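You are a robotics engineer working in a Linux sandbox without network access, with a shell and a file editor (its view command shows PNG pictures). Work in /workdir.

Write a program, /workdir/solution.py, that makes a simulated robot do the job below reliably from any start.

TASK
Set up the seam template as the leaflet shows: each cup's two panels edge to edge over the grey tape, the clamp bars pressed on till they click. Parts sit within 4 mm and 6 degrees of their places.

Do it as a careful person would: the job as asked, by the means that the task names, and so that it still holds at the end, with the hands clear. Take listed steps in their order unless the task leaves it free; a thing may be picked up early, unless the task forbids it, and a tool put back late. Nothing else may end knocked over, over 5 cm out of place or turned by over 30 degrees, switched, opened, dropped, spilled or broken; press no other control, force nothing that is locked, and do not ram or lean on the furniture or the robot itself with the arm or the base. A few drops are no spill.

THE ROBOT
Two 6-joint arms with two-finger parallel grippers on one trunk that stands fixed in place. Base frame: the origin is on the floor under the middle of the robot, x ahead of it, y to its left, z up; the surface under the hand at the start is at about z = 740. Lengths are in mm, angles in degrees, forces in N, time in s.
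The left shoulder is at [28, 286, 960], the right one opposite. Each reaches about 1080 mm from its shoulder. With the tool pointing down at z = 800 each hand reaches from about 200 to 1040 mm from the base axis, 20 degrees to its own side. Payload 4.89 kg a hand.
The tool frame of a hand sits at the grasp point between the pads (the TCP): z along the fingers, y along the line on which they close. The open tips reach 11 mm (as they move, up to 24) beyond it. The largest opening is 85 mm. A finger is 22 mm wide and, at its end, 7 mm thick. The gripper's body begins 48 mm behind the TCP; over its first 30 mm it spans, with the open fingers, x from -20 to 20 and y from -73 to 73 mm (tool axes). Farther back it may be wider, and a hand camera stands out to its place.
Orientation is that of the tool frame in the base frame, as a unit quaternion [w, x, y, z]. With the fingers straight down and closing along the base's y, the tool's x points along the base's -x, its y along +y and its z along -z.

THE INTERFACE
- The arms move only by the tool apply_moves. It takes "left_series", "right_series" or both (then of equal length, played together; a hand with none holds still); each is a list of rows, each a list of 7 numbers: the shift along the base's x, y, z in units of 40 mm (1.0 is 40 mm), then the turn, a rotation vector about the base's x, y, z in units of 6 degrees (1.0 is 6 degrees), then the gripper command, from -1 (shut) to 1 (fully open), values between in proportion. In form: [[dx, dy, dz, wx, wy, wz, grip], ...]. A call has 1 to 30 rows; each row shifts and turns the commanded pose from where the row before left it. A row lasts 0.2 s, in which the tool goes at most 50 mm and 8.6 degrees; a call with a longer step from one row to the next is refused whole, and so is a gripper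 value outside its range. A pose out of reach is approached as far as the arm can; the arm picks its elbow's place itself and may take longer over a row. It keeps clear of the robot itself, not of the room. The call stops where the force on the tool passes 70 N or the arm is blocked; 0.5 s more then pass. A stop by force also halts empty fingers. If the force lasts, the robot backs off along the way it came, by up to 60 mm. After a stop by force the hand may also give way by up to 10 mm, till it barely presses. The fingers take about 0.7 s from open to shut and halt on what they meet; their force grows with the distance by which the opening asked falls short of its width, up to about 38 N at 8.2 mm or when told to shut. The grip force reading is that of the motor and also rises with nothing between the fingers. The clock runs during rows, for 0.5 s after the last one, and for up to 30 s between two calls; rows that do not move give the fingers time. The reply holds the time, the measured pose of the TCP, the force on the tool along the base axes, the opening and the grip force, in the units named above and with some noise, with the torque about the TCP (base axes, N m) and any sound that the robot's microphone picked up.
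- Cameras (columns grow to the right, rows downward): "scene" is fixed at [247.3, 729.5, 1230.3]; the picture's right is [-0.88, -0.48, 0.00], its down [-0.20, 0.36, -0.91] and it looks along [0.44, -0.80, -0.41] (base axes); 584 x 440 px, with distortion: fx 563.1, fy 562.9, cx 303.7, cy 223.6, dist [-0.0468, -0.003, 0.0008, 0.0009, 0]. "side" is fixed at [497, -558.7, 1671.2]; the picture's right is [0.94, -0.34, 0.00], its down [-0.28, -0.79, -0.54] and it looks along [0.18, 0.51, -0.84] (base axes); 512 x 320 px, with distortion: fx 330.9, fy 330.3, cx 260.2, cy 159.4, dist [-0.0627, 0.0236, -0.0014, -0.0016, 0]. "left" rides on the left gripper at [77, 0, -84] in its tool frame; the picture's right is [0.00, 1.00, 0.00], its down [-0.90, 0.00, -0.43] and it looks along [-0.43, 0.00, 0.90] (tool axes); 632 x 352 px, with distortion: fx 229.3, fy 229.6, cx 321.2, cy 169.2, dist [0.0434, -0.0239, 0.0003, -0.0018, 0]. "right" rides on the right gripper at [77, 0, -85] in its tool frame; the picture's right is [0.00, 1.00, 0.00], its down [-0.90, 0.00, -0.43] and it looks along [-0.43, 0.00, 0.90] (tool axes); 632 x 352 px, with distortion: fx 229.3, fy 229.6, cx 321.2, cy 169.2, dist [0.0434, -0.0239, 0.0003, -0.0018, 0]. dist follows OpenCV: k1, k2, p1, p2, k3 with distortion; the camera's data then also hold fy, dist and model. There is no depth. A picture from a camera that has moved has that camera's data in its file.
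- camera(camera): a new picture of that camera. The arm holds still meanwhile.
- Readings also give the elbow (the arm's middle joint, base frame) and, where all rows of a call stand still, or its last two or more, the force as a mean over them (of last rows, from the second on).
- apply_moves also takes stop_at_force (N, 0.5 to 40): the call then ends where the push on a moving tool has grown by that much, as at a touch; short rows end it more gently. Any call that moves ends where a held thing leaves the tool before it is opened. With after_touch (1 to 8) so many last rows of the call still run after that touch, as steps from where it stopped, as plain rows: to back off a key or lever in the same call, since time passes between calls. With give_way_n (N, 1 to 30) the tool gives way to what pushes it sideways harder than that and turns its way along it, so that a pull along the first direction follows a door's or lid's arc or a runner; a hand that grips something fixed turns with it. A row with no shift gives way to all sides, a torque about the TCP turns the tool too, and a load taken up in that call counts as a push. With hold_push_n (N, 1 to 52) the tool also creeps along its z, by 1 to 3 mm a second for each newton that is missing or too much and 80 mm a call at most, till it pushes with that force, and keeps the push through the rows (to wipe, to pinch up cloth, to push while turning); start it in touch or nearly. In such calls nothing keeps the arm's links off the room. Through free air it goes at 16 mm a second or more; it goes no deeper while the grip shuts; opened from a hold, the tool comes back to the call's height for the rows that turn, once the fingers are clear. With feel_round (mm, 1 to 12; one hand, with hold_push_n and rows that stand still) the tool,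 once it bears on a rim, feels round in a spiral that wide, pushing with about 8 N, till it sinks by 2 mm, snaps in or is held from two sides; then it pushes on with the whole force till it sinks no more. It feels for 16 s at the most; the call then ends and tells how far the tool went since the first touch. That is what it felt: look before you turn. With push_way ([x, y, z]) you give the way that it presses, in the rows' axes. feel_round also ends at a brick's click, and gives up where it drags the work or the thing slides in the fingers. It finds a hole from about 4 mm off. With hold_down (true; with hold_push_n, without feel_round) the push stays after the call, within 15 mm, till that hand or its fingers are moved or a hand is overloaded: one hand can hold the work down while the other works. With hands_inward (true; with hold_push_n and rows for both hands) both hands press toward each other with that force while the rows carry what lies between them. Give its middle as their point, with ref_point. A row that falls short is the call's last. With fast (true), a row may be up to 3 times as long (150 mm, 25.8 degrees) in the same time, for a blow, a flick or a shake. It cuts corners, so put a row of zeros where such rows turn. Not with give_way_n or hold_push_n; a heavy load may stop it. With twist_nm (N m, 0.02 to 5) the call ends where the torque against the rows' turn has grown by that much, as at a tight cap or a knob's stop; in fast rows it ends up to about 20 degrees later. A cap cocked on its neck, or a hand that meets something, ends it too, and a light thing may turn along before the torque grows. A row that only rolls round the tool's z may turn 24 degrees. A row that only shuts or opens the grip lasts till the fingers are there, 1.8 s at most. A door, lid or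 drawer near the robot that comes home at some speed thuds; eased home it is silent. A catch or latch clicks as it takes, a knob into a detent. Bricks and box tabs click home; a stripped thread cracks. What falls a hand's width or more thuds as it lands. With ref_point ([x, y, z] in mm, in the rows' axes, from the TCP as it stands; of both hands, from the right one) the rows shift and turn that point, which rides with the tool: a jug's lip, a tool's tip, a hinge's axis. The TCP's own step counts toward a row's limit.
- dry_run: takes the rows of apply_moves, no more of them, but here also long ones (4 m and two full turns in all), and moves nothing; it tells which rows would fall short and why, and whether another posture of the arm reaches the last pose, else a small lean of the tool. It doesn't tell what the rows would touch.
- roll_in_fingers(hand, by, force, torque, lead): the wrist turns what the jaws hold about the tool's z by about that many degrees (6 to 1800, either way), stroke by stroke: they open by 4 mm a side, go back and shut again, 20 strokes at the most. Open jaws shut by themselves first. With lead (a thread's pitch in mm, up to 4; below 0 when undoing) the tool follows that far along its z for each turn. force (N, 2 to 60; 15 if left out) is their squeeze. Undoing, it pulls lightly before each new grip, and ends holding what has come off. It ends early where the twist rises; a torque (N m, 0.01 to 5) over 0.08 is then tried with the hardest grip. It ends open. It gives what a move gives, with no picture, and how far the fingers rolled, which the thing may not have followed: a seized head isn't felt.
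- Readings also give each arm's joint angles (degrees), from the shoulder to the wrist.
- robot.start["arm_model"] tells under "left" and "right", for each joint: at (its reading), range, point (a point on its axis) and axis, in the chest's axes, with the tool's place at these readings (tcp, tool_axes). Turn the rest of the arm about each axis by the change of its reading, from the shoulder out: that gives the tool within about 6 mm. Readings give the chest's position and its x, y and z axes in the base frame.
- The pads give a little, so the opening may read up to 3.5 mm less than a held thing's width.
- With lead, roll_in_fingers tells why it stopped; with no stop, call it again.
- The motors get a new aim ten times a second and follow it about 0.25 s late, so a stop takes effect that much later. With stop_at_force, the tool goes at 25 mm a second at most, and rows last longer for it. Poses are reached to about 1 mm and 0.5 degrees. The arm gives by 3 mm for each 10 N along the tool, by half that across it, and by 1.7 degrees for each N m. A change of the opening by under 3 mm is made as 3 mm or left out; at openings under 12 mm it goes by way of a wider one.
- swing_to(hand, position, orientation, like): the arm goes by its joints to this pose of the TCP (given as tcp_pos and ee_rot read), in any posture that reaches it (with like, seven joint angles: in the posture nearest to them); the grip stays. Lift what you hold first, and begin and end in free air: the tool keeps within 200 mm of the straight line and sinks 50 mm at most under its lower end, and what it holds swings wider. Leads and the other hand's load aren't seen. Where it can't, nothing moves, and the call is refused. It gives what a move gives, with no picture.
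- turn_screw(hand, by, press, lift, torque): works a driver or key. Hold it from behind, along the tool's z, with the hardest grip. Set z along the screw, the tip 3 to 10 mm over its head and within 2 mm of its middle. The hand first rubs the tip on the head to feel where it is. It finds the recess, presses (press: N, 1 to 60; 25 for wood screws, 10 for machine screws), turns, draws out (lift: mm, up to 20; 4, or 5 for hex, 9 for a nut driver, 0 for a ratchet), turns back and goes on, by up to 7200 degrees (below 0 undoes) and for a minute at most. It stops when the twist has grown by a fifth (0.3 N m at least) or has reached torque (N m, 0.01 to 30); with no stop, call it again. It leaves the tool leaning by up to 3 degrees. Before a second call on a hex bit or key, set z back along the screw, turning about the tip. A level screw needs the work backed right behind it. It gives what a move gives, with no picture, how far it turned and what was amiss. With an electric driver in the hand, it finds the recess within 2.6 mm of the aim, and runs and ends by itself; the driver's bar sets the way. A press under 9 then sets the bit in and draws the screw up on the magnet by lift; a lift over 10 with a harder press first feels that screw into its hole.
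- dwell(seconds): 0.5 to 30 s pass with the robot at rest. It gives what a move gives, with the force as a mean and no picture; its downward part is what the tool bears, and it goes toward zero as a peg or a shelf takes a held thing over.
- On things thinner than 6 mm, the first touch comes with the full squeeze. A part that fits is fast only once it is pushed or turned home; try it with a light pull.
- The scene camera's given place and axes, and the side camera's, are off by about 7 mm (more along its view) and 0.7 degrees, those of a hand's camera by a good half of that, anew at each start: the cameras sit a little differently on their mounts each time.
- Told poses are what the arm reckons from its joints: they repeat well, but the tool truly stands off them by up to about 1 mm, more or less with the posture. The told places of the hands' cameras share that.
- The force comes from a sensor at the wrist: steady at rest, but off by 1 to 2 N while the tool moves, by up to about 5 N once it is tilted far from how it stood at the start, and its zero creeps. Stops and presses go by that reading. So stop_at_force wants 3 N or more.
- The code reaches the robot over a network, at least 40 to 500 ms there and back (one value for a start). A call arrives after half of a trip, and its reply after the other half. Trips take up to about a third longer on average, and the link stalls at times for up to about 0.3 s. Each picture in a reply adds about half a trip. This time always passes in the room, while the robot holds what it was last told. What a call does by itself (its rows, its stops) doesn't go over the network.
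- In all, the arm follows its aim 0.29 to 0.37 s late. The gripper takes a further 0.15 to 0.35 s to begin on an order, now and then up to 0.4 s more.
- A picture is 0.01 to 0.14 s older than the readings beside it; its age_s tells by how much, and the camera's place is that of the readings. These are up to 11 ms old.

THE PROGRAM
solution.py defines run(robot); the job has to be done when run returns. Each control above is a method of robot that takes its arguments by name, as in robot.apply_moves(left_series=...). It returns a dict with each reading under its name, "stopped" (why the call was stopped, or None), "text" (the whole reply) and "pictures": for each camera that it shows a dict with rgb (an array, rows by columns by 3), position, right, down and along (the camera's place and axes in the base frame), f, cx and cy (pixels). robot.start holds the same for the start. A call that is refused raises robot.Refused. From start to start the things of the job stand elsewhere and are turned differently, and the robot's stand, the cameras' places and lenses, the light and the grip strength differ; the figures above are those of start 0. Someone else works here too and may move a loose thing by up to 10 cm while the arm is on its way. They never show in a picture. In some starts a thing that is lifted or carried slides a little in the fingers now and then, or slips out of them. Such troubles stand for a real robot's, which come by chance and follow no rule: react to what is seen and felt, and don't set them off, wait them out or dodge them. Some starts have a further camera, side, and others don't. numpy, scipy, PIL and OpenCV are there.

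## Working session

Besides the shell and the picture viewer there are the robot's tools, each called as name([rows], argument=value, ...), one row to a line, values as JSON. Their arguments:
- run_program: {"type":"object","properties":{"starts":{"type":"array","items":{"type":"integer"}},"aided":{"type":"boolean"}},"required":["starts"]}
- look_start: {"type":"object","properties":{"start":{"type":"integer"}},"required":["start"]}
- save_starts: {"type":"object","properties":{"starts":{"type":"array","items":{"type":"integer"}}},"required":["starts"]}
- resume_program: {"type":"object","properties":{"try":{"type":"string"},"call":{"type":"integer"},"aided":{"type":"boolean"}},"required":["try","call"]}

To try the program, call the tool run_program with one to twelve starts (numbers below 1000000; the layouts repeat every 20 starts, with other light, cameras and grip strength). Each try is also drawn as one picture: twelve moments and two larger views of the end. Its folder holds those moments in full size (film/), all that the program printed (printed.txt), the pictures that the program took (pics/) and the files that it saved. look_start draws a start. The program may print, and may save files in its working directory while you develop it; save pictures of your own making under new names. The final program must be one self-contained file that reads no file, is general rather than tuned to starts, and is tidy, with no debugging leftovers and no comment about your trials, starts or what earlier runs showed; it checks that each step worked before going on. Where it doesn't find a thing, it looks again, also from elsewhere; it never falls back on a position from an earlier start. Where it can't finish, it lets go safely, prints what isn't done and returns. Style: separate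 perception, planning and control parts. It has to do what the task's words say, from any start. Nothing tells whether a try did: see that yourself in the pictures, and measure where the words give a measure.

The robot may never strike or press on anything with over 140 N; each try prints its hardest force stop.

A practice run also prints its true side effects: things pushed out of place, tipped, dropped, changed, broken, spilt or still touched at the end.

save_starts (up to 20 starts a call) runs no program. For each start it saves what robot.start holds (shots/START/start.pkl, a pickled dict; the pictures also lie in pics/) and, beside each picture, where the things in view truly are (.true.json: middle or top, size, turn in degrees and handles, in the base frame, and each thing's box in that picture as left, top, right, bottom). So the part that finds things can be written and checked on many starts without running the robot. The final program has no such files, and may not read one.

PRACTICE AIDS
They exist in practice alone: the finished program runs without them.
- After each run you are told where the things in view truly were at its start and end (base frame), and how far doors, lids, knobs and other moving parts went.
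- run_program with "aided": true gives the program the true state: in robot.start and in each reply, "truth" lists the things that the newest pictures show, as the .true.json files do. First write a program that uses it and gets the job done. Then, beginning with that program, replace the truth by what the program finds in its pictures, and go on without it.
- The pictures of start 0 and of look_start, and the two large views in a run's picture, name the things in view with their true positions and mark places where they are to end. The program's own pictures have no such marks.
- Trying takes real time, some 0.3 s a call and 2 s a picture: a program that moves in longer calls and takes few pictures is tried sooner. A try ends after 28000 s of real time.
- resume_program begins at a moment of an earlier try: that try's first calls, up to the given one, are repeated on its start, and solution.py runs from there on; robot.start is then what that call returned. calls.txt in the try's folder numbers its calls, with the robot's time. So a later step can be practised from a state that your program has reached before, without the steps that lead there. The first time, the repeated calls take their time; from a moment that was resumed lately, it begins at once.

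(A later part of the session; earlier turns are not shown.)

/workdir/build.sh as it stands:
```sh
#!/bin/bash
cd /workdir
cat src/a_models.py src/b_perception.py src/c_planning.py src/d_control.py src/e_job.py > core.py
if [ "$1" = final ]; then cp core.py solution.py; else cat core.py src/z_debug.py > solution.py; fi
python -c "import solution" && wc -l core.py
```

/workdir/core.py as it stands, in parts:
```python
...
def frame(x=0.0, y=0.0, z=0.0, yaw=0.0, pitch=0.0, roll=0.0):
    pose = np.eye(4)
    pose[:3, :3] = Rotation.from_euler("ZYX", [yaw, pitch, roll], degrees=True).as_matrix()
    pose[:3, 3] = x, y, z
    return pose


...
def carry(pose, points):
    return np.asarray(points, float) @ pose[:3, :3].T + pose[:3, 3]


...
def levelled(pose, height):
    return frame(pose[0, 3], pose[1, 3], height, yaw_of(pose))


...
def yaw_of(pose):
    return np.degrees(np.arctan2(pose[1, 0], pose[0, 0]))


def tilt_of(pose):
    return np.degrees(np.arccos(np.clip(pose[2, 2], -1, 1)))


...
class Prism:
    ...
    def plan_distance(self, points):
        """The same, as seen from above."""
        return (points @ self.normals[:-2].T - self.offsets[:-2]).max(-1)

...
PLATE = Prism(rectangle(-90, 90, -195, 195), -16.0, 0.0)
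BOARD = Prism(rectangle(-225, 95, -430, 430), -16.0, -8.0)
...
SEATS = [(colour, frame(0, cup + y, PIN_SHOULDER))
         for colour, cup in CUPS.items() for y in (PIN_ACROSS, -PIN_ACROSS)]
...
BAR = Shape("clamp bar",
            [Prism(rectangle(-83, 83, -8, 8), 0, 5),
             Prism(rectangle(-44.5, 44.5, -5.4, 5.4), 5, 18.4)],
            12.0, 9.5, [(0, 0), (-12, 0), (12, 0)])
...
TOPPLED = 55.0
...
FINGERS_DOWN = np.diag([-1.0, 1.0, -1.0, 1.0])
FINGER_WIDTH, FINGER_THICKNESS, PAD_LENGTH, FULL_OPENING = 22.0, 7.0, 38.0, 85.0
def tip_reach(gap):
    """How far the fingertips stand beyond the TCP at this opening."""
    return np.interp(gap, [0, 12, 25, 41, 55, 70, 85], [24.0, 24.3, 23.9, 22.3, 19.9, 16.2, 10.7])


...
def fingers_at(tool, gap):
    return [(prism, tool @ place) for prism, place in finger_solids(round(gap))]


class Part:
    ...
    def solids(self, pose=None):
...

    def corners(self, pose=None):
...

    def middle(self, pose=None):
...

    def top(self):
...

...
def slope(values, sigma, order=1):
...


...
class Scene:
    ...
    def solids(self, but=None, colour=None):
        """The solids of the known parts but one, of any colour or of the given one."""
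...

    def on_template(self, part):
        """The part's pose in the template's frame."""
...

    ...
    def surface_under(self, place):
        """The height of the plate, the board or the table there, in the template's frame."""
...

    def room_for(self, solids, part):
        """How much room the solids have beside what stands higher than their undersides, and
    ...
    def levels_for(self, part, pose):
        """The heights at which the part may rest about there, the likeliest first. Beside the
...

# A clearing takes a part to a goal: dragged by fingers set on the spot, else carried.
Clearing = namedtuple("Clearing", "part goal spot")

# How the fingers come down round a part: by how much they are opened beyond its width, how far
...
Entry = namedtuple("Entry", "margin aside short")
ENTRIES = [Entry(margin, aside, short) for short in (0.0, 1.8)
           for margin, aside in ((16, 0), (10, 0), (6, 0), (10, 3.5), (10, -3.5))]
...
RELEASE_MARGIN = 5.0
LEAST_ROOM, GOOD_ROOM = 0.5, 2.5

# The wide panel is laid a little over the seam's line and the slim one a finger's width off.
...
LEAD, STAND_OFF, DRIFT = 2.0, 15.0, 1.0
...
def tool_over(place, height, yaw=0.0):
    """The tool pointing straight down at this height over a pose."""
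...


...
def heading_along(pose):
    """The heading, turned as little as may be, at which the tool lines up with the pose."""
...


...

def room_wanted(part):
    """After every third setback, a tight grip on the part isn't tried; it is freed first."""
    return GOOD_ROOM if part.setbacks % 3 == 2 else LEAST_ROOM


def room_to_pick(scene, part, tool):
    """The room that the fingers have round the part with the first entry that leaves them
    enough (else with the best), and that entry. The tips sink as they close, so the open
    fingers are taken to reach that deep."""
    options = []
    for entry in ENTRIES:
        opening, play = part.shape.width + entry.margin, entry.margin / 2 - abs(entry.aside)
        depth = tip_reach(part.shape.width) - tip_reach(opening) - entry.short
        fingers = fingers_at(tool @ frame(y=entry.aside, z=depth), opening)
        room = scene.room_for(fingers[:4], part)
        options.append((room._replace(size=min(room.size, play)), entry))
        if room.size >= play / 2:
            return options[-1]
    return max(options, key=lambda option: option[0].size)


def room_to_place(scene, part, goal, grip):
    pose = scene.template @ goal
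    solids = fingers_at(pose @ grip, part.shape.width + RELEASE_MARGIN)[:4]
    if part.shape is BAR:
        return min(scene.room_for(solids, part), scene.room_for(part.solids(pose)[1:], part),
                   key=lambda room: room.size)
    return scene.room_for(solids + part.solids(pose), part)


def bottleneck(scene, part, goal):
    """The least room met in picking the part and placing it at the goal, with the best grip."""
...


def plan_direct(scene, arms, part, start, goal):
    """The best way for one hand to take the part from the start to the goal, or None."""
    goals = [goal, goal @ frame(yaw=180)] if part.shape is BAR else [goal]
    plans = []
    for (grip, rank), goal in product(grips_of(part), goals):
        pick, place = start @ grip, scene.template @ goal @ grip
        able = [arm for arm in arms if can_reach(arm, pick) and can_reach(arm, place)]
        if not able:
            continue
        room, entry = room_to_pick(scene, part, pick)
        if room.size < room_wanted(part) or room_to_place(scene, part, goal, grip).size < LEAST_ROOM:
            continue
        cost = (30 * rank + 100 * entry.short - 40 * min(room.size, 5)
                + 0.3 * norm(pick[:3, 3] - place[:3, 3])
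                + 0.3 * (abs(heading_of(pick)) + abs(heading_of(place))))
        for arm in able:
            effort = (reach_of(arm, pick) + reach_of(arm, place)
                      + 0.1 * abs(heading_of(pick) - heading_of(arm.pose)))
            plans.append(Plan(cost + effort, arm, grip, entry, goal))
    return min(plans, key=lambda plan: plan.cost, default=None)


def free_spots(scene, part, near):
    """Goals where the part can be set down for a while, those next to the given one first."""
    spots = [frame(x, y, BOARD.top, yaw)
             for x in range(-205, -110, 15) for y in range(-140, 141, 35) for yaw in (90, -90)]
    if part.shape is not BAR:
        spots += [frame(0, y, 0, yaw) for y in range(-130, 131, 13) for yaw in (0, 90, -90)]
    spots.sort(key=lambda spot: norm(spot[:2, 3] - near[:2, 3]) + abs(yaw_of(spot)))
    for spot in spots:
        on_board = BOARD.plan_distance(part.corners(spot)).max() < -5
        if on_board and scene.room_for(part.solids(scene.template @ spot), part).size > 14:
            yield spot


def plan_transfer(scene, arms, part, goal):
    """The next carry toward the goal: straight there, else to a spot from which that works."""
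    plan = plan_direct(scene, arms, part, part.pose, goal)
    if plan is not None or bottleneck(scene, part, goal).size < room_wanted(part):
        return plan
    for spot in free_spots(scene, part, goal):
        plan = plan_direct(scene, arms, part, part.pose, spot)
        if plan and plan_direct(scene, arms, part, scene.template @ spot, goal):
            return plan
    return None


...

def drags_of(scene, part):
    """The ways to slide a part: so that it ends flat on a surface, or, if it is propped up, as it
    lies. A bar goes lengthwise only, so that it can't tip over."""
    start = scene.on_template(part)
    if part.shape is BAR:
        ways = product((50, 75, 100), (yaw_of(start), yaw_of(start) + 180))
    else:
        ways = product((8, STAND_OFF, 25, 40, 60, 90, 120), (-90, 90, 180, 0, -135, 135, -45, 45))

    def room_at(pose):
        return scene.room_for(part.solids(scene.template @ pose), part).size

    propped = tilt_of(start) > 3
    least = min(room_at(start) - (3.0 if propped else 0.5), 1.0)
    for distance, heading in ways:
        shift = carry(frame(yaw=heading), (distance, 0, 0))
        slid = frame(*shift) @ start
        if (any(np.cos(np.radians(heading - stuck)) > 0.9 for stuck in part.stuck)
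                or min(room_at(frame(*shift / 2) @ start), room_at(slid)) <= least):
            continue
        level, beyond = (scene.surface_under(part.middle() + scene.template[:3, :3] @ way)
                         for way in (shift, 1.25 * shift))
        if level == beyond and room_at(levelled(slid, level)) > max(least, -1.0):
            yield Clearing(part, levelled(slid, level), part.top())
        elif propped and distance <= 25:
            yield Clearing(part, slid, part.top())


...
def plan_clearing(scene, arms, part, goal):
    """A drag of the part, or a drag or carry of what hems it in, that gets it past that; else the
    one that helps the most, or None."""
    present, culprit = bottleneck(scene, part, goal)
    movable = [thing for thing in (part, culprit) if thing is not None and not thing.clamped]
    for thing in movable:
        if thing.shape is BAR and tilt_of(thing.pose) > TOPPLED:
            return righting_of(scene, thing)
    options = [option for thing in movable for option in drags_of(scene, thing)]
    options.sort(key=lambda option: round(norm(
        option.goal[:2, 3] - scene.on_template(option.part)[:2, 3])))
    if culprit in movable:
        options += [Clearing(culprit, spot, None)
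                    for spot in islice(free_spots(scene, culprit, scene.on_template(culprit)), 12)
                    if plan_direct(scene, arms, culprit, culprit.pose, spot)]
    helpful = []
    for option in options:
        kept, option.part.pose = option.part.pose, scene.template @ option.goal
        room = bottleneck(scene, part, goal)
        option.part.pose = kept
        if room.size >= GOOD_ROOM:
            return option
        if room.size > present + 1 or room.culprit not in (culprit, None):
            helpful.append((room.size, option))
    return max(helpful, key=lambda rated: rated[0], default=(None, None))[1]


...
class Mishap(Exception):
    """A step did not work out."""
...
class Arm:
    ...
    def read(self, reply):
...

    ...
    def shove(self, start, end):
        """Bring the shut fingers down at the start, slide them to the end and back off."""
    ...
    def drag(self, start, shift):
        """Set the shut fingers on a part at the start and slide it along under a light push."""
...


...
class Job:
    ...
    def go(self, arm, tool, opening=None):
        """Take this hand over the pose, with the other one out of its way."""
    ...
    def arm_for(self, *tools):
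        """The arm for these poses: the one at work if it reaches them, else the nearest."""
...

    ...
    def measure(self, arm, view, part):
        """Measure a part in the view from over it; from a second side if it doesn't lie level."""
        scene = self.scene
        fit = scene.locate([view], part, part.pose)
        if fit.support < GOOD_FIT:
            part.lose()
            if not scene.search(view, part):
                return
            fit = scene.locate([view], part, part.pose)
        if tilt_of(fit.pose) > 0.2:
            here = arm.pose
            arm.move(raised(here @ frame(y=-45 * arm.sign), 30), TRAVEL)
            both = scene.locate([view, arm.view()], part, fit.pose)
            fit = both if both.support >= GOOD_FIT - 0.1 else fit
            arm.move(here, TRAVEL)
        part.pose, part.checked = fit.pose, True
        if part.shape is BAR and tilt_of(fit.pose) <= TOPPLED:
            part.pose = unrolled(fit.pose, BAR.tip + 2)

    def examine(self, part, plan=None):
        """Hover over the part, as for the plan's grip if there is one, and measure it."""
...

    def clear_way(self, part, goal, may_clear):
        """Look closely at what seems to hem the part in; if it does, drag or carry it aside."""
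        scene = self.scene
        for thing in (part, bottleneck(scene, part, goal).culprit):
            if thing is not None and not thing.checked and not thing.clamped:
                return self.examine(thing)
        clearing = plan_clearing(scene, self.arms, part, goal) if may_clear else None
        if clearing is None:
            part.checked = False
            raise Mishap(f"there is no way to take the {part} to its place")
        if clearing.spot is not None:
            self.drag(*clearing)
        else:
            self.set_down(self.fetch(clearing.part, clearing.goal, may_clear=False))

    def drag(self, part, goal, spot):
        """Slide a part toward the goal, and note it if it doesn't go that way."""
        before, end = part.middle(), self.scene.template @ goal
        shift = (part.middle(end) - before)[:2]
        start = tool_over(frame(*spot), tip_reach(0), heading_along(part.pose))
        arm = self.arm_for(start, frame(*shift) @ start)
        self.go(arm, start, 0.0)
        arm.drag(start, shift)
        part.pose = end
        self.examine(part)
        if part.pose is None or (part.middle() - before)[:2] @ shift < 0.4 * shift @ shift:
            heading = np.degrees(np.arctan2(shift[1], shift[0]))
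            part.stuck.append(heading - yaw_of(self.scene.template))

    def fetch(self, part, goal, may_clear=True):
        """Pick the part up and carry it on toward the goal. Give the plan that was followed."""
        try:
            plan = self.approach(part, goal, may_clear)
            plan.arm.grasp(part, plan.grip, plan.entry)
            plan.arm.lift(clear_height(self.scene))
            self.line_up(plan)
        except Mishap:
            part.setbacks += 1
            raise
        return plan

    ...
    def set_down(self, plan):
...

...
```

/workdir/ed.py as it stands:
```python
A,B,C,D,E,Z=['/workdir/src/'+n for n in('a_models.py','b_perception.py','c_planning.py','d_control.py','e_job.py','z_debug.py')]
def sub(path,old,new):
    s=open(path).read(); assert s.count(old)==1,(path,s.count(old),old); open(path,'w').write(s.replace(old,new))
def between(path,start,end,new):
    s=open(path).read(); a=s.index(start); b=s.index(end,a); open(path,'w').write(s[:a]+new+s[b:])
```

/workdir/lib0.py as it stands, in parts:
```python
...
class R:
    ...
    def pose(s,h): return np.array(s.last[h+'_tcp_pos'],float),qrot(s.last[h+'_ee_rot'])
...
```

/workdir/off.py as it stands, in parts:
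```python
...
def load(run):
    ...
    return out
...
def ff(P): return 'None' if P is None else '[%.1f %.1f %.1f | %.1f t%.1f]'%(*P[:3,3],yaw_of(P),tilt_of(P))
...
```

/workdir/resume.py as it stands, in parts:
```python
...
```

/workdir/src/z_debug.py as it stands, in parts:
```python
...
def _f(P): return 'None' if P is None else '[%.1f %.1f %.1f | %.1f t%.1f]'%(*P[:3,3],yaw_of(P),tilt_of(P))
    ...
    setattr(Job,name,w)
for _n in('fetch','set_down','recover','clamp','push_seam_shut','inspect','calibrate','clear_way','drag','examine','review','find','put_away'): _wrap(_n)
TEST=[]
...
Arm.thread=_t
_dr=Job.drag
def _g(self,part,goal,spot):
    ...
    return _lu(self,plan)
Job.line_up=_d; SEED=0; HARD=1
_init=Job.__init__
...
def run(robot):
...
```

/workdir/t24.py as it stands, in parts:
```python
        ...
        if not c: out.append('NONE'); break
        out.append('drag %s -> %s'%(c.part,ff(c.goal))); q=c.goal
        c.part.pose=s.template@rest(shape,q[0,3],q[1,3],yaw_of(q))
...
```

View /workdir/tmp/a.png

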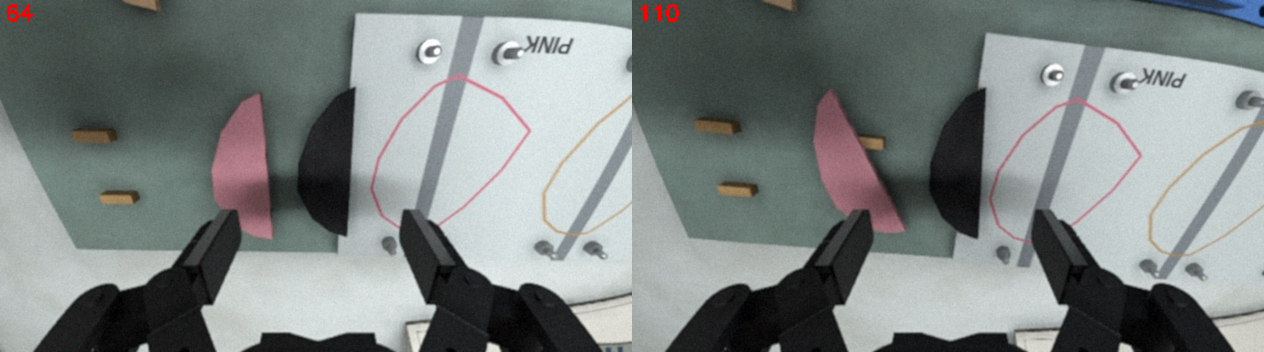

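```bash
cd /workdir && cat > t28.py <<'EOF'
from off import *
L=load('020_start55'); last=None
for n,e in L.items():
    if e['truth']:
        b=sorted((t['centre'][0],t['centre'][1],t['yaw']) for t in e['truth'] if t['name'].startswith('clamp') and t['centre'][0]<640 and t['centre'][1]<0)
        if b and b!=last: print(n,e['side'],b); last=b
    if n>400: break
EOF
python t28.py | head -24; sed -n 630,648p runs/020_start55/trace.txt | cut -c1-150
```

```text
3 left [(578.0, -100.0, 0.0), (620.0, -100.0, 0.0)]
373 right [(599.0, -138.0, 1.0), (620.0, -100.0, 0.0)]
384 right [(599.0, -139.0, 1.0), (620.0, -100.0, 0.0)]
400 right [(601.0, -119.0, 1.0), (620.0, -100.0, 0.0)]
408 right [(601.0, -119.0, 1.0), (621.0, -105.0, 0.0)]
> clamp beige [0.0 22.0 5.0 | 0.0 t0.0]
> fetch clamp bar [0.0 22.0 5.0 | 0.0 t0.0]
> examine clamp bar
  #370 791s l n10 g- [785.3, 111.5, 874.7] F [0.3, -0.1, -0.1] gap 21.5   
  #371 795s l n13 g- [520.6, 420.3, 959.7] F [0.6, -1.2, -0.3] gap 85.2   
  #372 799s r n16 g- [577.1, -103.1, 826.9] F [0.8, -0.7, 0.0] gap 27.5   
  #373 picture right
    update 0.5s template [785.7 4.3 756.0 | 0.3 t0.0]
      * 4 pink wide panel [784.2 -127.6 756.0 | 0.3 t0.0] -> [786.4 -127.6 756.0 | 0.6 t0.0] err [ 0.1 -1.1  0.5] yaw 0.6 tilt 0
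      * 5 pink slim panel [784.3 -126.1 756.0 | -0.5 t0.0] -> [786.5 -126.0 756.0 | -0.3 t0.0] err [ 0.4 -0.5  0.5] yaw -0.3 tilt 0
      * 8 clamp bar [577.1 -103.5 748.0 | 90.1 t0.0] -> [600.9 -140.6 748.0 | 91.3 t0.0] err [ 1.9 -2.6  0.5] yaw 0.3 tilt 0
    locate clamp bar 1 [600.9 -140.6 748.0 | 91.3 t0.0] on T [-185.5 -143.9 -8.0 | 91.0 t0.0] sup 1.00/55 err [ 1.9 -2.6  0.5] yaw 0.3 tilt 0
> clear_way clamp bar [0.0 22.0 5.0 | 0.0 t0.0]
> examine clamp bar
  #374 802s r n4 g- [620.3, -104.1, 830.4] F [0.7, 0.0, -0.3] gap 85.2   
  #375 picture right
    update 0.1s template [786.0 4.0 756.0 | 0.2 t0.0]
    locate clamp bar 1 [621.1 -101.5 748.0 | 90.0 t0.0] on T [-165.3 -105.0 -8.0 | 89.9 t0.0] sup 1.00/62 err [ 1.1 -1.5  0.5] yaw 0.0 tilt 0
> clear_way clamp bar [0.0 22.0 5.0 | 0.0 t0.0]
```

```bash
cd /workdir && cat > e2.py <<'EOF'
from ed import *
sub(C,'''# A clearing takes a part to a goal: dragged by fingers set on the spot, else carried.
Clearing = namedtuple("Clearing", "part goal spot")
''','''# A clearing takes a part to a goal by some means: "carry", or "push" or "drag" with the shut
# fingers, which then start at the tool's pose beside or on the part.
Clearing = namedtuple("Clearing", "part goal means tool")
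''')
sub(C,'for short in (0.0, 1.8)','for short in (0.0, 1.8, 3.2)')
sub(C,'''LEAST_ROOM, GOOD_ROOM = 0.5, 2.5
''','''PUSH_RUN_UP = 4.0

# The room that a grip has to offer changes with each setback: after two tight tries the part is
# freed first, and after that a grip is felt for even where there seems to be no room.
LEAST_ROOM, GOOD_ROOM = 0.5, 2.5
ROOMS_WANTED = (LEAST_ROOM, LEAST_ROOM, GOOD_ROOM, -3.0)
''')
between(C,'def room_wanted','def room_to_place','''def room_wanted(part):
    return ROOMS_WANTED[part.setbacks % len(ROOMS_WANTED)]


def room_to_pick(scene, part, tool):
    """The room that the fingers have round the part with the first entry that leaves them
    enough (else with the best), and that entry. The tips sink as they close, so the open
    fingers are taken to reach that deep. A narrow or shallow entry counts as tight."""
    options = []
    for entry in ENTRIES:
        opening = part.shape.width + entry.margin
        play = min(entry.margin / 2 - abs(entry.aside), 8 - 2.3 * entry.short)
        depth = tip_reach(part.shape.width) - tip_reach(opening) - entry.short
        fingers = fingers_at(tool @ frame(y=entry.aside, z=depth), opening)
        room = scene.room_for(fingers[:4], part)
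        options.append((room._replace(size=min(room.size, play)), entry))
        if room.size >= max(play / 2, LEAST_ROOM):
            return options[-1]
    return max(options, key=lambda option: option[0].size)


''')
sub(C,'''        if room.size < room_wanted(part) or room_to_place(scene, part, goal, grip).size < LEAST_ROOM:
''','''        if (room.size < room_wanted(part)
                or room_to_place(scene, part, goal, grip).size < LEAST_ROOM):
''')
between(C,'    spots = [frame(x, y, BOARD.top, yaw)','def plan_transfer','''    spots = list(product(range(-205, 80, 15), range(-385, 386, 35), [BOARD.top], (90, -90, 0)))
    if part.shape is not BAR:
        spots += product([0], range(-130, 131, 13), [PLATE.top], (0, 90, -90))
    spots.sort(key=lambda spot: norm(spot[:2] - near[:2, 3]) + abs(spot[3]))
    for spot in (frame(*numbers) for numbers in spots):
        on_board = BOARD.plan_distance(part.corners(spot)).max() < -5
        if on_board and scene.room_for(part.solids(scene.template @ spot), part).size > 14:
            yield spot


''')
sub(C,'''    for spot in free_spots(scene, part, goal):
''','''    for spot in islice(free_spots(scene, part, goal), 60):
''')
between(C,'def drags_of(scene, part):','    helpful = []','''def pusher_for(scene, part, shift):
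    """The tool's pose behind the part (behind a bar's rib) from which the shut fingers can push
    it by this shift in the base frame, or None."""
    prism = part.shape.prisms[-1]
    ahead = frame(*part.middle(), np.degrees(np.arctan2(shift[1], shift[0])))
    points = carry(inv(ahead) @ part.pose, prism.points)
    for turn, depth, width in ((0, FINGER_WIDTH / 2, FINGER_THICKNESS),
                               (90, FINGER_THICKNESS, FINGER_WIDTH / 2)):
        x, _, z = points[np.abs(points[:, 1]) < width].T
        height = z[x < x.min() + 3].min() + 0.35 * (prism.top - prism.bottom)
        tip = ahead @ frame(x.min() - depth - PUSH_RUN_UP, 0, height, turn)
        tool = tool_over(tip, tip_reach(0), heading_along(tip))
        fingers = [solid for share in (0, 0.5, 1)
                   for solid in fingers_at(frame(*share * shift) @ tool, 0)[:4]]
        if scene.room_for(fingers, part).size > 1.5:
            return tool
    return None


def dragger_at(part, spot):
    return tool_over(frame(*spot), tip_reach(0), heading_along(part.pose))


def slides_of(scene, part):
    """The ways to slide a part: so that it ends flat on a surface, or, if it is propped up, as it
    lies. A bar goes lengthwise only, so that it can't tip over. A push is surer than a drag,
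    which takes only a panel along, and a propped one not far."""
    start = scene.on_template(part)
    if part.shape is BAR:
        ways = product((25, 50, 75, 100), (yaw_of(start), yaw_of(start) + 180))
    else:
        ways = product((8, STAND_OFF, 25, 40, 60, 90, 120), (-90, 90, 180, 0, -135, 135, -45, 45))

    def room_at(pose):
        return scene.room_for(part.solids(scene.template @ pose), part).size

    propped = tilt_of(start) > 3
    least = min(room_at(start) - (3.0 if propped else 1.0), 1.0)
    for distance, heading in ways:
        goal = frame(*carry(frame(yaw=heading), (distance, 0, 0))) @ start
        if (any(np.cos(np.radians(heading - stuck)) > 0.9 for stuck in part.stuck)
                or min(room_at(goal), room_at((start + goal) / 2)) <= least):
            continue
        shift = part.middle(scene.template @ goal) - part.middle()
        level, beyond = (scene.surface_under(part.middle() + share * shift) for share in (1, 1.25))
        if level == beyond and room_at(levelled(goal, level)) > max(least, -1.0):
            goal = levelled(goal, level)
        elif not propped or distance > 25:
            continue
        pusher = pusher_for(scene, part, shift)
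        if pusher is not None:
            yield Clearing(part, goal, "push", pusher)
        elif part.shape is not BAR and (distance <= STAND_OFF or not propped):
            yield Clearing(part, goal, "drag", dragger_at(part, part.top()))


def righting_of(scene, bar):
    """A bar on its side stands up when its upper edge is drawn away from its rib, near an end."""
    edge = np.copysign(8, bar.pose[2, 1])
    spots = sorted((carry(bar.pose, (x, edge, 2)) for x in (-66, 66)), key=lambda spot: spot[2])
    away = -bar.pose[:3, 2] * (1, 1, 0)
    goal = levelled(frame(*12 * away / norm(away)) @ bar.pose, bar.corners()[:, 2].min())
    return Clearing(bar, inv(scene.template) @ goal, "drag",
                    dragger_at(bar, spots[len(bar.stuck) % 2]))


def plan_clearing(scene, arms, part, goal):
    """The least slide of the part, or slide or carry of what hems it in, that gets it past that;
    else the one that helps the most, or None."""
    present, culprit = bottleneck(scene, part, goal)
    movable = [thing for thing in (part, culprit) if thing is not None and not thing.clamped]
    for thing in movable:
        if thing.shape is BAR and tilt_of(thing.pose) > TOPPLED:
            return righting_of(scene, thing)
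    options = [option for thing in movable for option in slides_of(scene, thing)]
    if culprit in movable:
        options += [Clearing(culprit, spot, "carry", None)
                    for spot in islice(free_spots(scene, culprit, scene.on_template(culprit)), 12)
                    if plan_direct(scene, arms, culprit, culprit.pose, spot)]

    def effort(option):
        distance = round(norm(option.goal[:2, 3] - scene.on_template(option.part)[:2, 3]))
        return {"push": distance, "drag": 1.5 * distance, "carry": 45}[option.means]

''')
sub(C,'''    for option in options:
        kept''','''    for option in sorted(options, key=effort):
        kept''')
between(E,'    def clear_way(','    def fetch(','''    def clear_way(self, part, goal, may_clear):
        """Look closely at what seems to hem the part in; if it does, slide or carry it aside."""
        scene = self.scene
        for thing in (part, bottleneck(scene, part, goal).culprit):
            if thing is not None and not thing.checked and not thing.clamped:
                return self.examine(thing)
        clearing = plan_clearing(scene, self.arms, part, goal) if may_clear else None
        if clearing is None:
            part.checked, part.stuck = False, []
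            raise Mishap(f"there is no way to take the {part} to its place")
        if clearing.means == "carry":
            self.set_down(self.fetch(clearing.part, clearing.goal, may_clear=False))
        else:
            self.slide(*clearing)

    def slide(self, part, goal, means, start):
        """Slide a part toward the goal. It counts as stuck that way unless it is seen to go."""
        before, end = part.middle(), self.scene.template @ goal
        shift = (part.middle(end) - before)[:2]
        arm = self.arm_for(start, frame(*shift) @ start)
        self.go(arm, start, 0.0)
        part.checked = False
        part.stuck.append(np.degrees(np.arctan2(shift[1], shift[0])) - yaw_of(self.scene.template))
        if means == "push":
            arm.shove(start, frame(*shift * (1 + PUSH_RUN_UP / norm(shift))) @ start)
        else:
            arm.drag(start, shift)
        part.pose = end
        self.examine(part)
        if part.pose is not None and (part.middle() - before)[:2] @ shift > 0.4 * shift @ shift:
            part.stuck.pop()

''')
sub(E,'''from a second side if it doesn't lie level."""''','''from a second side too if it was dropped or
        doesn't seem to lie flat on the likeliest surface."""''')
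sub(E,'''        if tilt_of(fit.pose) > 0.2:
''','''        aloft = abs(fit.pose[2, 3] - scene.levels_for(part, fit.pose)[0])
        if part.dropped or aloft > 0.5 or tilt_of(fit.pose) > 0.2:
''')
between(Z,'_dr=Job.drag','DROPS=7','''_dr=Job.slide
def _g(self,part,goal,means,spot):
    a=self.scene.on_template(part)
    try: _dr(self,part,goal,means,spot)
    finally: print('  DRAG',means,part,_f(a),'goal',_f(goal),'got',_f(None if part.pose is None else self.scene.on_template(part)))
Job.slide=_g
''')
sub(Z,"'drag','examine'","'slide','examine'")
sub('/workdir/t24.py',"'drag %s -> %s'%(c.part,","'%s %s -> %s'%(c.means,c.part,")
EOF
python e2.py && ./build.sh && python t24.py | cut -c1-200 && cat > t25.py <<'EOF'
exec(open('t24.py').read().split('for idx')[0])
for run,n,idx,goal in(('020_start55',375,8,SEATS[2][1]),('020_start57',68,1,frame(-1,115)),('020_start52',141,4,frame(0,-132))):
    L=load(run); n=min(k for k in L if k>n); e=L[n]; s=scene(e); e0=L[max(k for k in L if k<n)]; part=s.parts[idx]
    if run[-2:]!='55': part.pose=e0['parts'][idx][0]
    print(run,part,ff(s.on_template(part)),bottleneck(s,part,goal))
    t0=time.time(); p=plan_transfer(s,arms,part,goal)
    if p: print('  grip',p.entry)
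    c=plan_clearing(s,arms,part,goal); print('  ',c and (c.means,str(c.part),ff(s.on_template(c.part)),ff(c.goal),c.tool is not None and ff(inv(s.template)@c.tool@FINGERS_DOWN)),'%.1fs'%(time.time()-t0))
EOF
python t25.py
```

```text
1882 core.py
[5.0 172.0 0.0 | 0.5 t0.0] grip [-22.   27.3] (16, 0, 0.0) room 8.0 0.0s
[5.0 177.0 4.0 | 0.5 t12.4] grip [-22.   27.3] (16, 0, 1.8) room 3.9 0.0s
[5.0 182.0 2.5 | 0.5 t11.1] grip [-22.   27.3] (10, -3.5, 0.0) room 1.5 0.0s
[5.0 187.0 1.4 | 0.5 t9.8] grip [-22.   27.3] (10, -3.5, 0.0) room 1.5 0.0s
[5.0 192.0 0.5 | 0.5 t8.9] push black wide panel -> [5.0 184.0 0.5 | 0.5 t8.9] grip [-22.   27.3] (10, -3.5, 0.0) room 1.5 0.4s
[5.0 197.0 -8.0 | 0.5 t0.0] push black wide panel -> [-115.0 197.0 -8.0 | 0.5 t0.0] grip [-30.   27.3] (10, 3.5, 0.0) room 0.9 0.4s
[5.0 202.0 -8.0 | 0.5 t8.5] drag black wide panel -> [5.0 217.0 -8.0 | 0.5 t8.5] grip [-22.   27.3] (16, 0, 1.8) room 2.5 0.4s
[5.0 207.0 -8.0 | 0.5 t9.3] grip [-22.   27.3] (10, 3.5, 3.2) room 0.6 0.0s
[5.0 212.0 -8.0 | 0.5 t10.3] grip [-22.   27.3] (10, 3.5, 0.0) room 1.5 0.0s
[5.0 217.0 -8.0 | 0.5 t11.6] grip [-22.   27.3] (16, 0, 1.8) room 2.5 0.0s
[5.0 222.0 -8.0 | 0.5 t13.4] grip [-22.   27.3] (10, 0, 1.8) room 3.9 0.0s
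[5.0 227.0 -7.7 | 0.5 t15.1] grip [-22.   27.3] (10, 0, 1.8) room 3.9 0.0s
[5.0 232.0 -7.6 | 0.5 t17.9] grip [-22.   27.3] (6, 0, 1.8) room 3.0 0.0s
[5.0 237.0 0.0 | 0.5 t0.0] grip [-22.   27.3] (16, 0, 0.0) room 8.0 0.0s
[5.0 -172.0 0.0 | 0.5 t0.0] grip [ 12.  -20.5] (16, 0, 0.0) room 8.0 0.0s
[5.0 -178.0 0.0 | 0.5 t0.0] grip [ 12.  -20.5] (16, 0, 0.0) room 8.0 0.0s
[5.0 -184.0 3.0 | 0.5 t15.0] grip [ 12.  -20.5] (10, 0, 1.8) room 3.9 0.0s
[5.0 -190.0 1.1 | 0.5 t12.7] grip [ 12.  -20.5] (10, 0, 1.8) room 3.5 0.0s
[5.0 -196.0 -8.0 | 0.5 t0.0] push black slim panel -> [-115.0 -196.0 -8.0 | 0.5 t0.0] drag black slim panel -> [-115.0 -211.0 -8.0 | 0.5 t0.0] grip [  0.  -20.2] (16, 0, 0.0) room 4.1 2.3s
[5.0 -202.0 -8.0 | 0.5 t0.0] push black slim panel -> [-115.0 -202.0 -8.0 | 0.5 t0.0] grip [ 12.  -20.5] (10, -3.5, 0.0) room 1.5 1.2s
[5.0 -208.0 -8.0 | 0.5 t0.0] push black slim panel -> [-115.0 -208.0 -8.0 | 0.5 t0.0] grip [  0.  -20.2] (10, 0, 0.0) room 4.1 2.1s
[5.0 -214.0 -8.0 | 0.5 t0.0] push pink slim panel -> [9.8 -291.3 -8.0 | -0.0 t0.0] grip [  0.  -20.2] (10, 0, 0.0) room 5.0 0.9s
[5.0 -220.0 -8.0 | 0.5 t12.5] grip [ 12.  -20.5] (16, 0, 1.8) room 3.9 0.0s
[5.0 -226.0 -8.0 | 0.5 t15.4] grip [ 12.  -20.5] (10, 0, 1.8) room 3.9 0.0s
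[5.0 -232.0 -7.6 | 0.5 t18.1] grip [ 12.  -20.5] (6, 0, 1.8) room 3.0 0.0s
[5.0 -238.0 -7.5 | 0.5 t23.4] grip [ 12.  -20.5] (10, -3.5, 1.8) room 1.5 0.0s
020_start55 clamp bar [-184.6 -194.0 -8.0 | 91.1 t0.0] Room(size=8.0, culprit=None)
  grip Entry(margin=16, aside=0, short=0.0)
   ('push', 'clamp bar', '[-184.6 -194.0 -8.0 | 91.1 t0.0]', '[-185.0 -169.0 -8.0 | 91.1 t0.0]', '[-183.4 -253.5 25.7 | -88.9 t0.0]') 0.0s
020_start57 black slim panel [5.0 -189.7 -0.4 | 1.7 t13.3] Room(size=0.6400000000000006, culprit=<core.Part object at 0x7f156fcaa360>)
  grip Entry(margin=10, aside=0, short=3.2)
   None 1.9s
020_start52 pink wide panel [-112.2 198.3 -8.0 | 1.0 t0.0] Room(size=np.float64(-2.1713469797953895), culprit=<core.Part object at 0x7f156f4d1f90>)
   ('drag', 'pink wide panel', '[-112.2 198.3 -8.0 | 1.0 t0.0]', '[-27.3 283.1 -8.0 | 1.0 t0.0]', '[-109.9 223.2 21.0 | 1.0 t0.0]') 1.5s
```

```bash
cd /workdir && cat > e2.py <<'EOF'
from ed import *
sub(C,'''        goal = frame(*carry(frame(yaw=heading), (distance, 0, 0))) @ start
''','''        way = carry(frame(yaw=heading), (distance, 0, 0))
        goal = frame(*way[:2], max(0.0, -way @ start[:3, 2] / start[2, 2])) @ start
''')
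sub(C,'''        shift = part.middle(scene.template @ goal) - part.middle()
''','''        shift = scene.template[:3, :3] @ way
''')
sub(C,'''or, if it is propped up, as it
    lies. A bar goes lengthwise only, so that it can't tip over. A push is surer than a drag,
    which takes only a panel along, and a propped one not far."""''','''or, if it is propped up, a
    little way along its slope. A bar goes lengthwise only, so that it can't tip over. A push is
    surer than a drag, which takes only a panel along, and a propped one not far."""''')
sub('/workdir/t25.py',"if run[-2:]!='55': part.pose","part.pose")
EOF
python e2.py && ./build.sh && python t24.py | grep -e '->' | cut -c1-200; python t25.py
```

```text
1883 core.py
[5.0 192.0 0.5 | 0.5 t8.9] push black wide panel -> [5.0 184.0 1.7 | 0.5 t8.9] grip [-22.   27.3] (10, -3.5, 0.0) room 1.5 0.2s
[5.0 197.0 -8.0 | 0.5 t0.0] push black wide panel -> [-115.0 197.0 -8.0 | 0.5 t0.0] grip [-30.   27.3] (10, 3.5, 0.0) room 0.9 0.4s
[5.0 202.0 -8.0 | 0.5 t8.5] drag black wide panel -> [5.0 217.0 -5.8 | 0.5 t8.5] grip [-22.   27.3] (16, 0, 1.8) room 2.5 0.4s
[5.0 -196.0 -8.0 | 0.5 t0.0] push black slim panel -> [-115.0 -196.0 -8.0 | 0.5 t0.0] drag black slim panel -> [-115.0 -211.0 -8.0 | 0.5 t0.0] grip [  0.  -20.2] (16, 0, 0.0) room 4.1 2.1s
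[5.0 -202.0 -8.0 | 0.5 t0.0] push black slim panel -> [-115.0 -202.0 -8.0 | 0.5 t0.0] grip [ 12.  -20.5] (10, -3.5, 0.0) room 1.5 0.8s
[5.0 -208.0 -8.0 | 0.5 t0.0] push black slim panel -> [-115.0 -208.0 -8.0 | 0.5 t0.0] grip [  0.  -20.2] (10, 0, 0.0) room 4.1 1.3s
[5.0 -214.0 -8.0 | 0.5 t0.0] push pink slim panel -> [9.8 -291.3 -8.0 | -0.0 t0.0] grip [  0.  -20.2] (10, 0, 0.0) room 5.0 0.8s
020_start55 clamp bar [-185.5 -144.0 -8.0 | 91.1 t0.0] Room(size=np.float64(-0.4718750302941359), culprit=<core.Part object at 0x7f35df113130>)
   ('push', 'clamp bar', '[-185.5 -144.0 -8.0 | 91.1 t0.0]', '[-185.0 -169.0 -8.0 | 91.1 t0.0]', '[-186.6 -84.6 25.7 | -88.9 t0.0]') 1.7s
020_start57 black slim panel [5.0 -189.7 -0.4 | 1.7 t13.3] Room(size=0.6400000000000006, culprit=<core.Part object at 0x7f35c63b6360>)
  grip Entry(margin=10, aside=0, short=3.2)
   ('drag', 'black slim panel', '[5.0 -189.7 -0.4 | 1.7 t13.3]', '[5.0 -181.7 1.5 | 1.7 t13.3]', '[9.7 -210.8 23.8 | 1.7 t0.0]') 0.8s
020_start52 pink wide panel [-112.2 198.3 -8.0 | 1.0 t0.0] Room(size=np.float64(-2.1713469797953895), culprit=<core.Part object at 0x7f35c61e1f90>)
   ('drag', 'pink wide panel', '[-112.2 198.3 -8.0 | 1.0 t0.0]', '[-27.3 283.1 -8.0 | 1.0 t0.0]', '[-109.9 223.2 21.0 | 1.0 t0.0]') 1.8s
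```

```bash
cd /workdir && python resume.py 020_start55 373 0
```

```text
1883 core.py
state of picture 373
```

resume_program(try="020_start55", call=373, aided=true)

```text
start 55: the program ran to its end; ended at 991 s after 88 calls; force stops 0; side effects: none; picture: runs/021_start55/film.png
truly, at the start (base frame, mm): wide cup panel middle [795.0, 275.0, 758.0], turned -90.0 degrees; slim cup panel middle [795.0, -365.0, 758.0], turned -90.0 degrees; wide cup panel middle [795.0, 375.0, 758.0], turned -90.0 degrees; slim cup panel middle [640.0, -315.0, 758.0], turned -90.0 degrees; wide cup panel middle [640.0, 325.0, 758.0], turned -90.0 degrees; slim cup panel middle [795.0, -265.0, 758.0], turned -90.0 degrees; clamp bar middle [662.0, 110.0, 757.0], turned 0.0 degrees; clamp bar middle [662.0, -100.0, 757.0], turned 0.0 degrees; clamp bar middle [620.0, 110.0, 757.0], turned 0.0 degrees; clamp bar middle [620.0, -100.0, 757.0], turned 0.0 degrees; clamp bar middle [578.0, 110.0, 757.0], turned 0.0 degrees; clamp bar middle [578.0, -100.0, 757.0], turned 0.0 degrees; seam template board middle [720.0, 5.0, 748.0], turned -90.0 degrees; seam template middle [785.0, 5.0, 759.0], turned -90.0 degrees
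truly, at the end (base frame, mm): wide cup panel middle [784.0, 162.0, 758.0], turned -90.0 degrees; slim cup panel middle [786.0, 114.0, 758.0], turned -90.0 degrees; wide cup panel middle [787.0, 33.0, 758.0], turned -89.0 degrees; slim cup panel middle [785.0, -15.0, 758.0], turned -89.0 degrees; wide cup panel middle [786.0, -99.0, 758.0], turned -90.0 degrees; slim cup panel middle [786.0, -146.0, 758.0], turned -90.0 degrees; clamp bar middle [785.0, 27.0, 771.0], turned 90.0 degrees; clamp bar middle [785.0, -17.0, 771.0], turned 90.0 degrees; clamp bar middle [785.0, 113.0, 771.0], turned 90.0 degrees; clamp bar middle [785.0, -103.0, 771.0], turned 90.0 degrees; clamp bar middle [785.0, 157.0, 771.0], turned 90.0 degrees; clamp bar middle [785.0, -147.0, 771.0], turned 90.0 degrees
1 The template is set up.
drops 0
calls 85 pictures 18 robot s 990.8 real s 136 cpu 5
```

```bash
cd /workdir && grep -E 'DRAG|^> (slide|clear)' runs/021_start55/trace.txt | cut -c1-170; sed -i 's/SEED=0; HARD=1/SEED=1; HARD=1/' src/z_debug.py; ./build.sh
```

```text
> clear_way clamp bar [0.0 -108.0 5.0 | 0.0 t0.0]
1883 core.py
```

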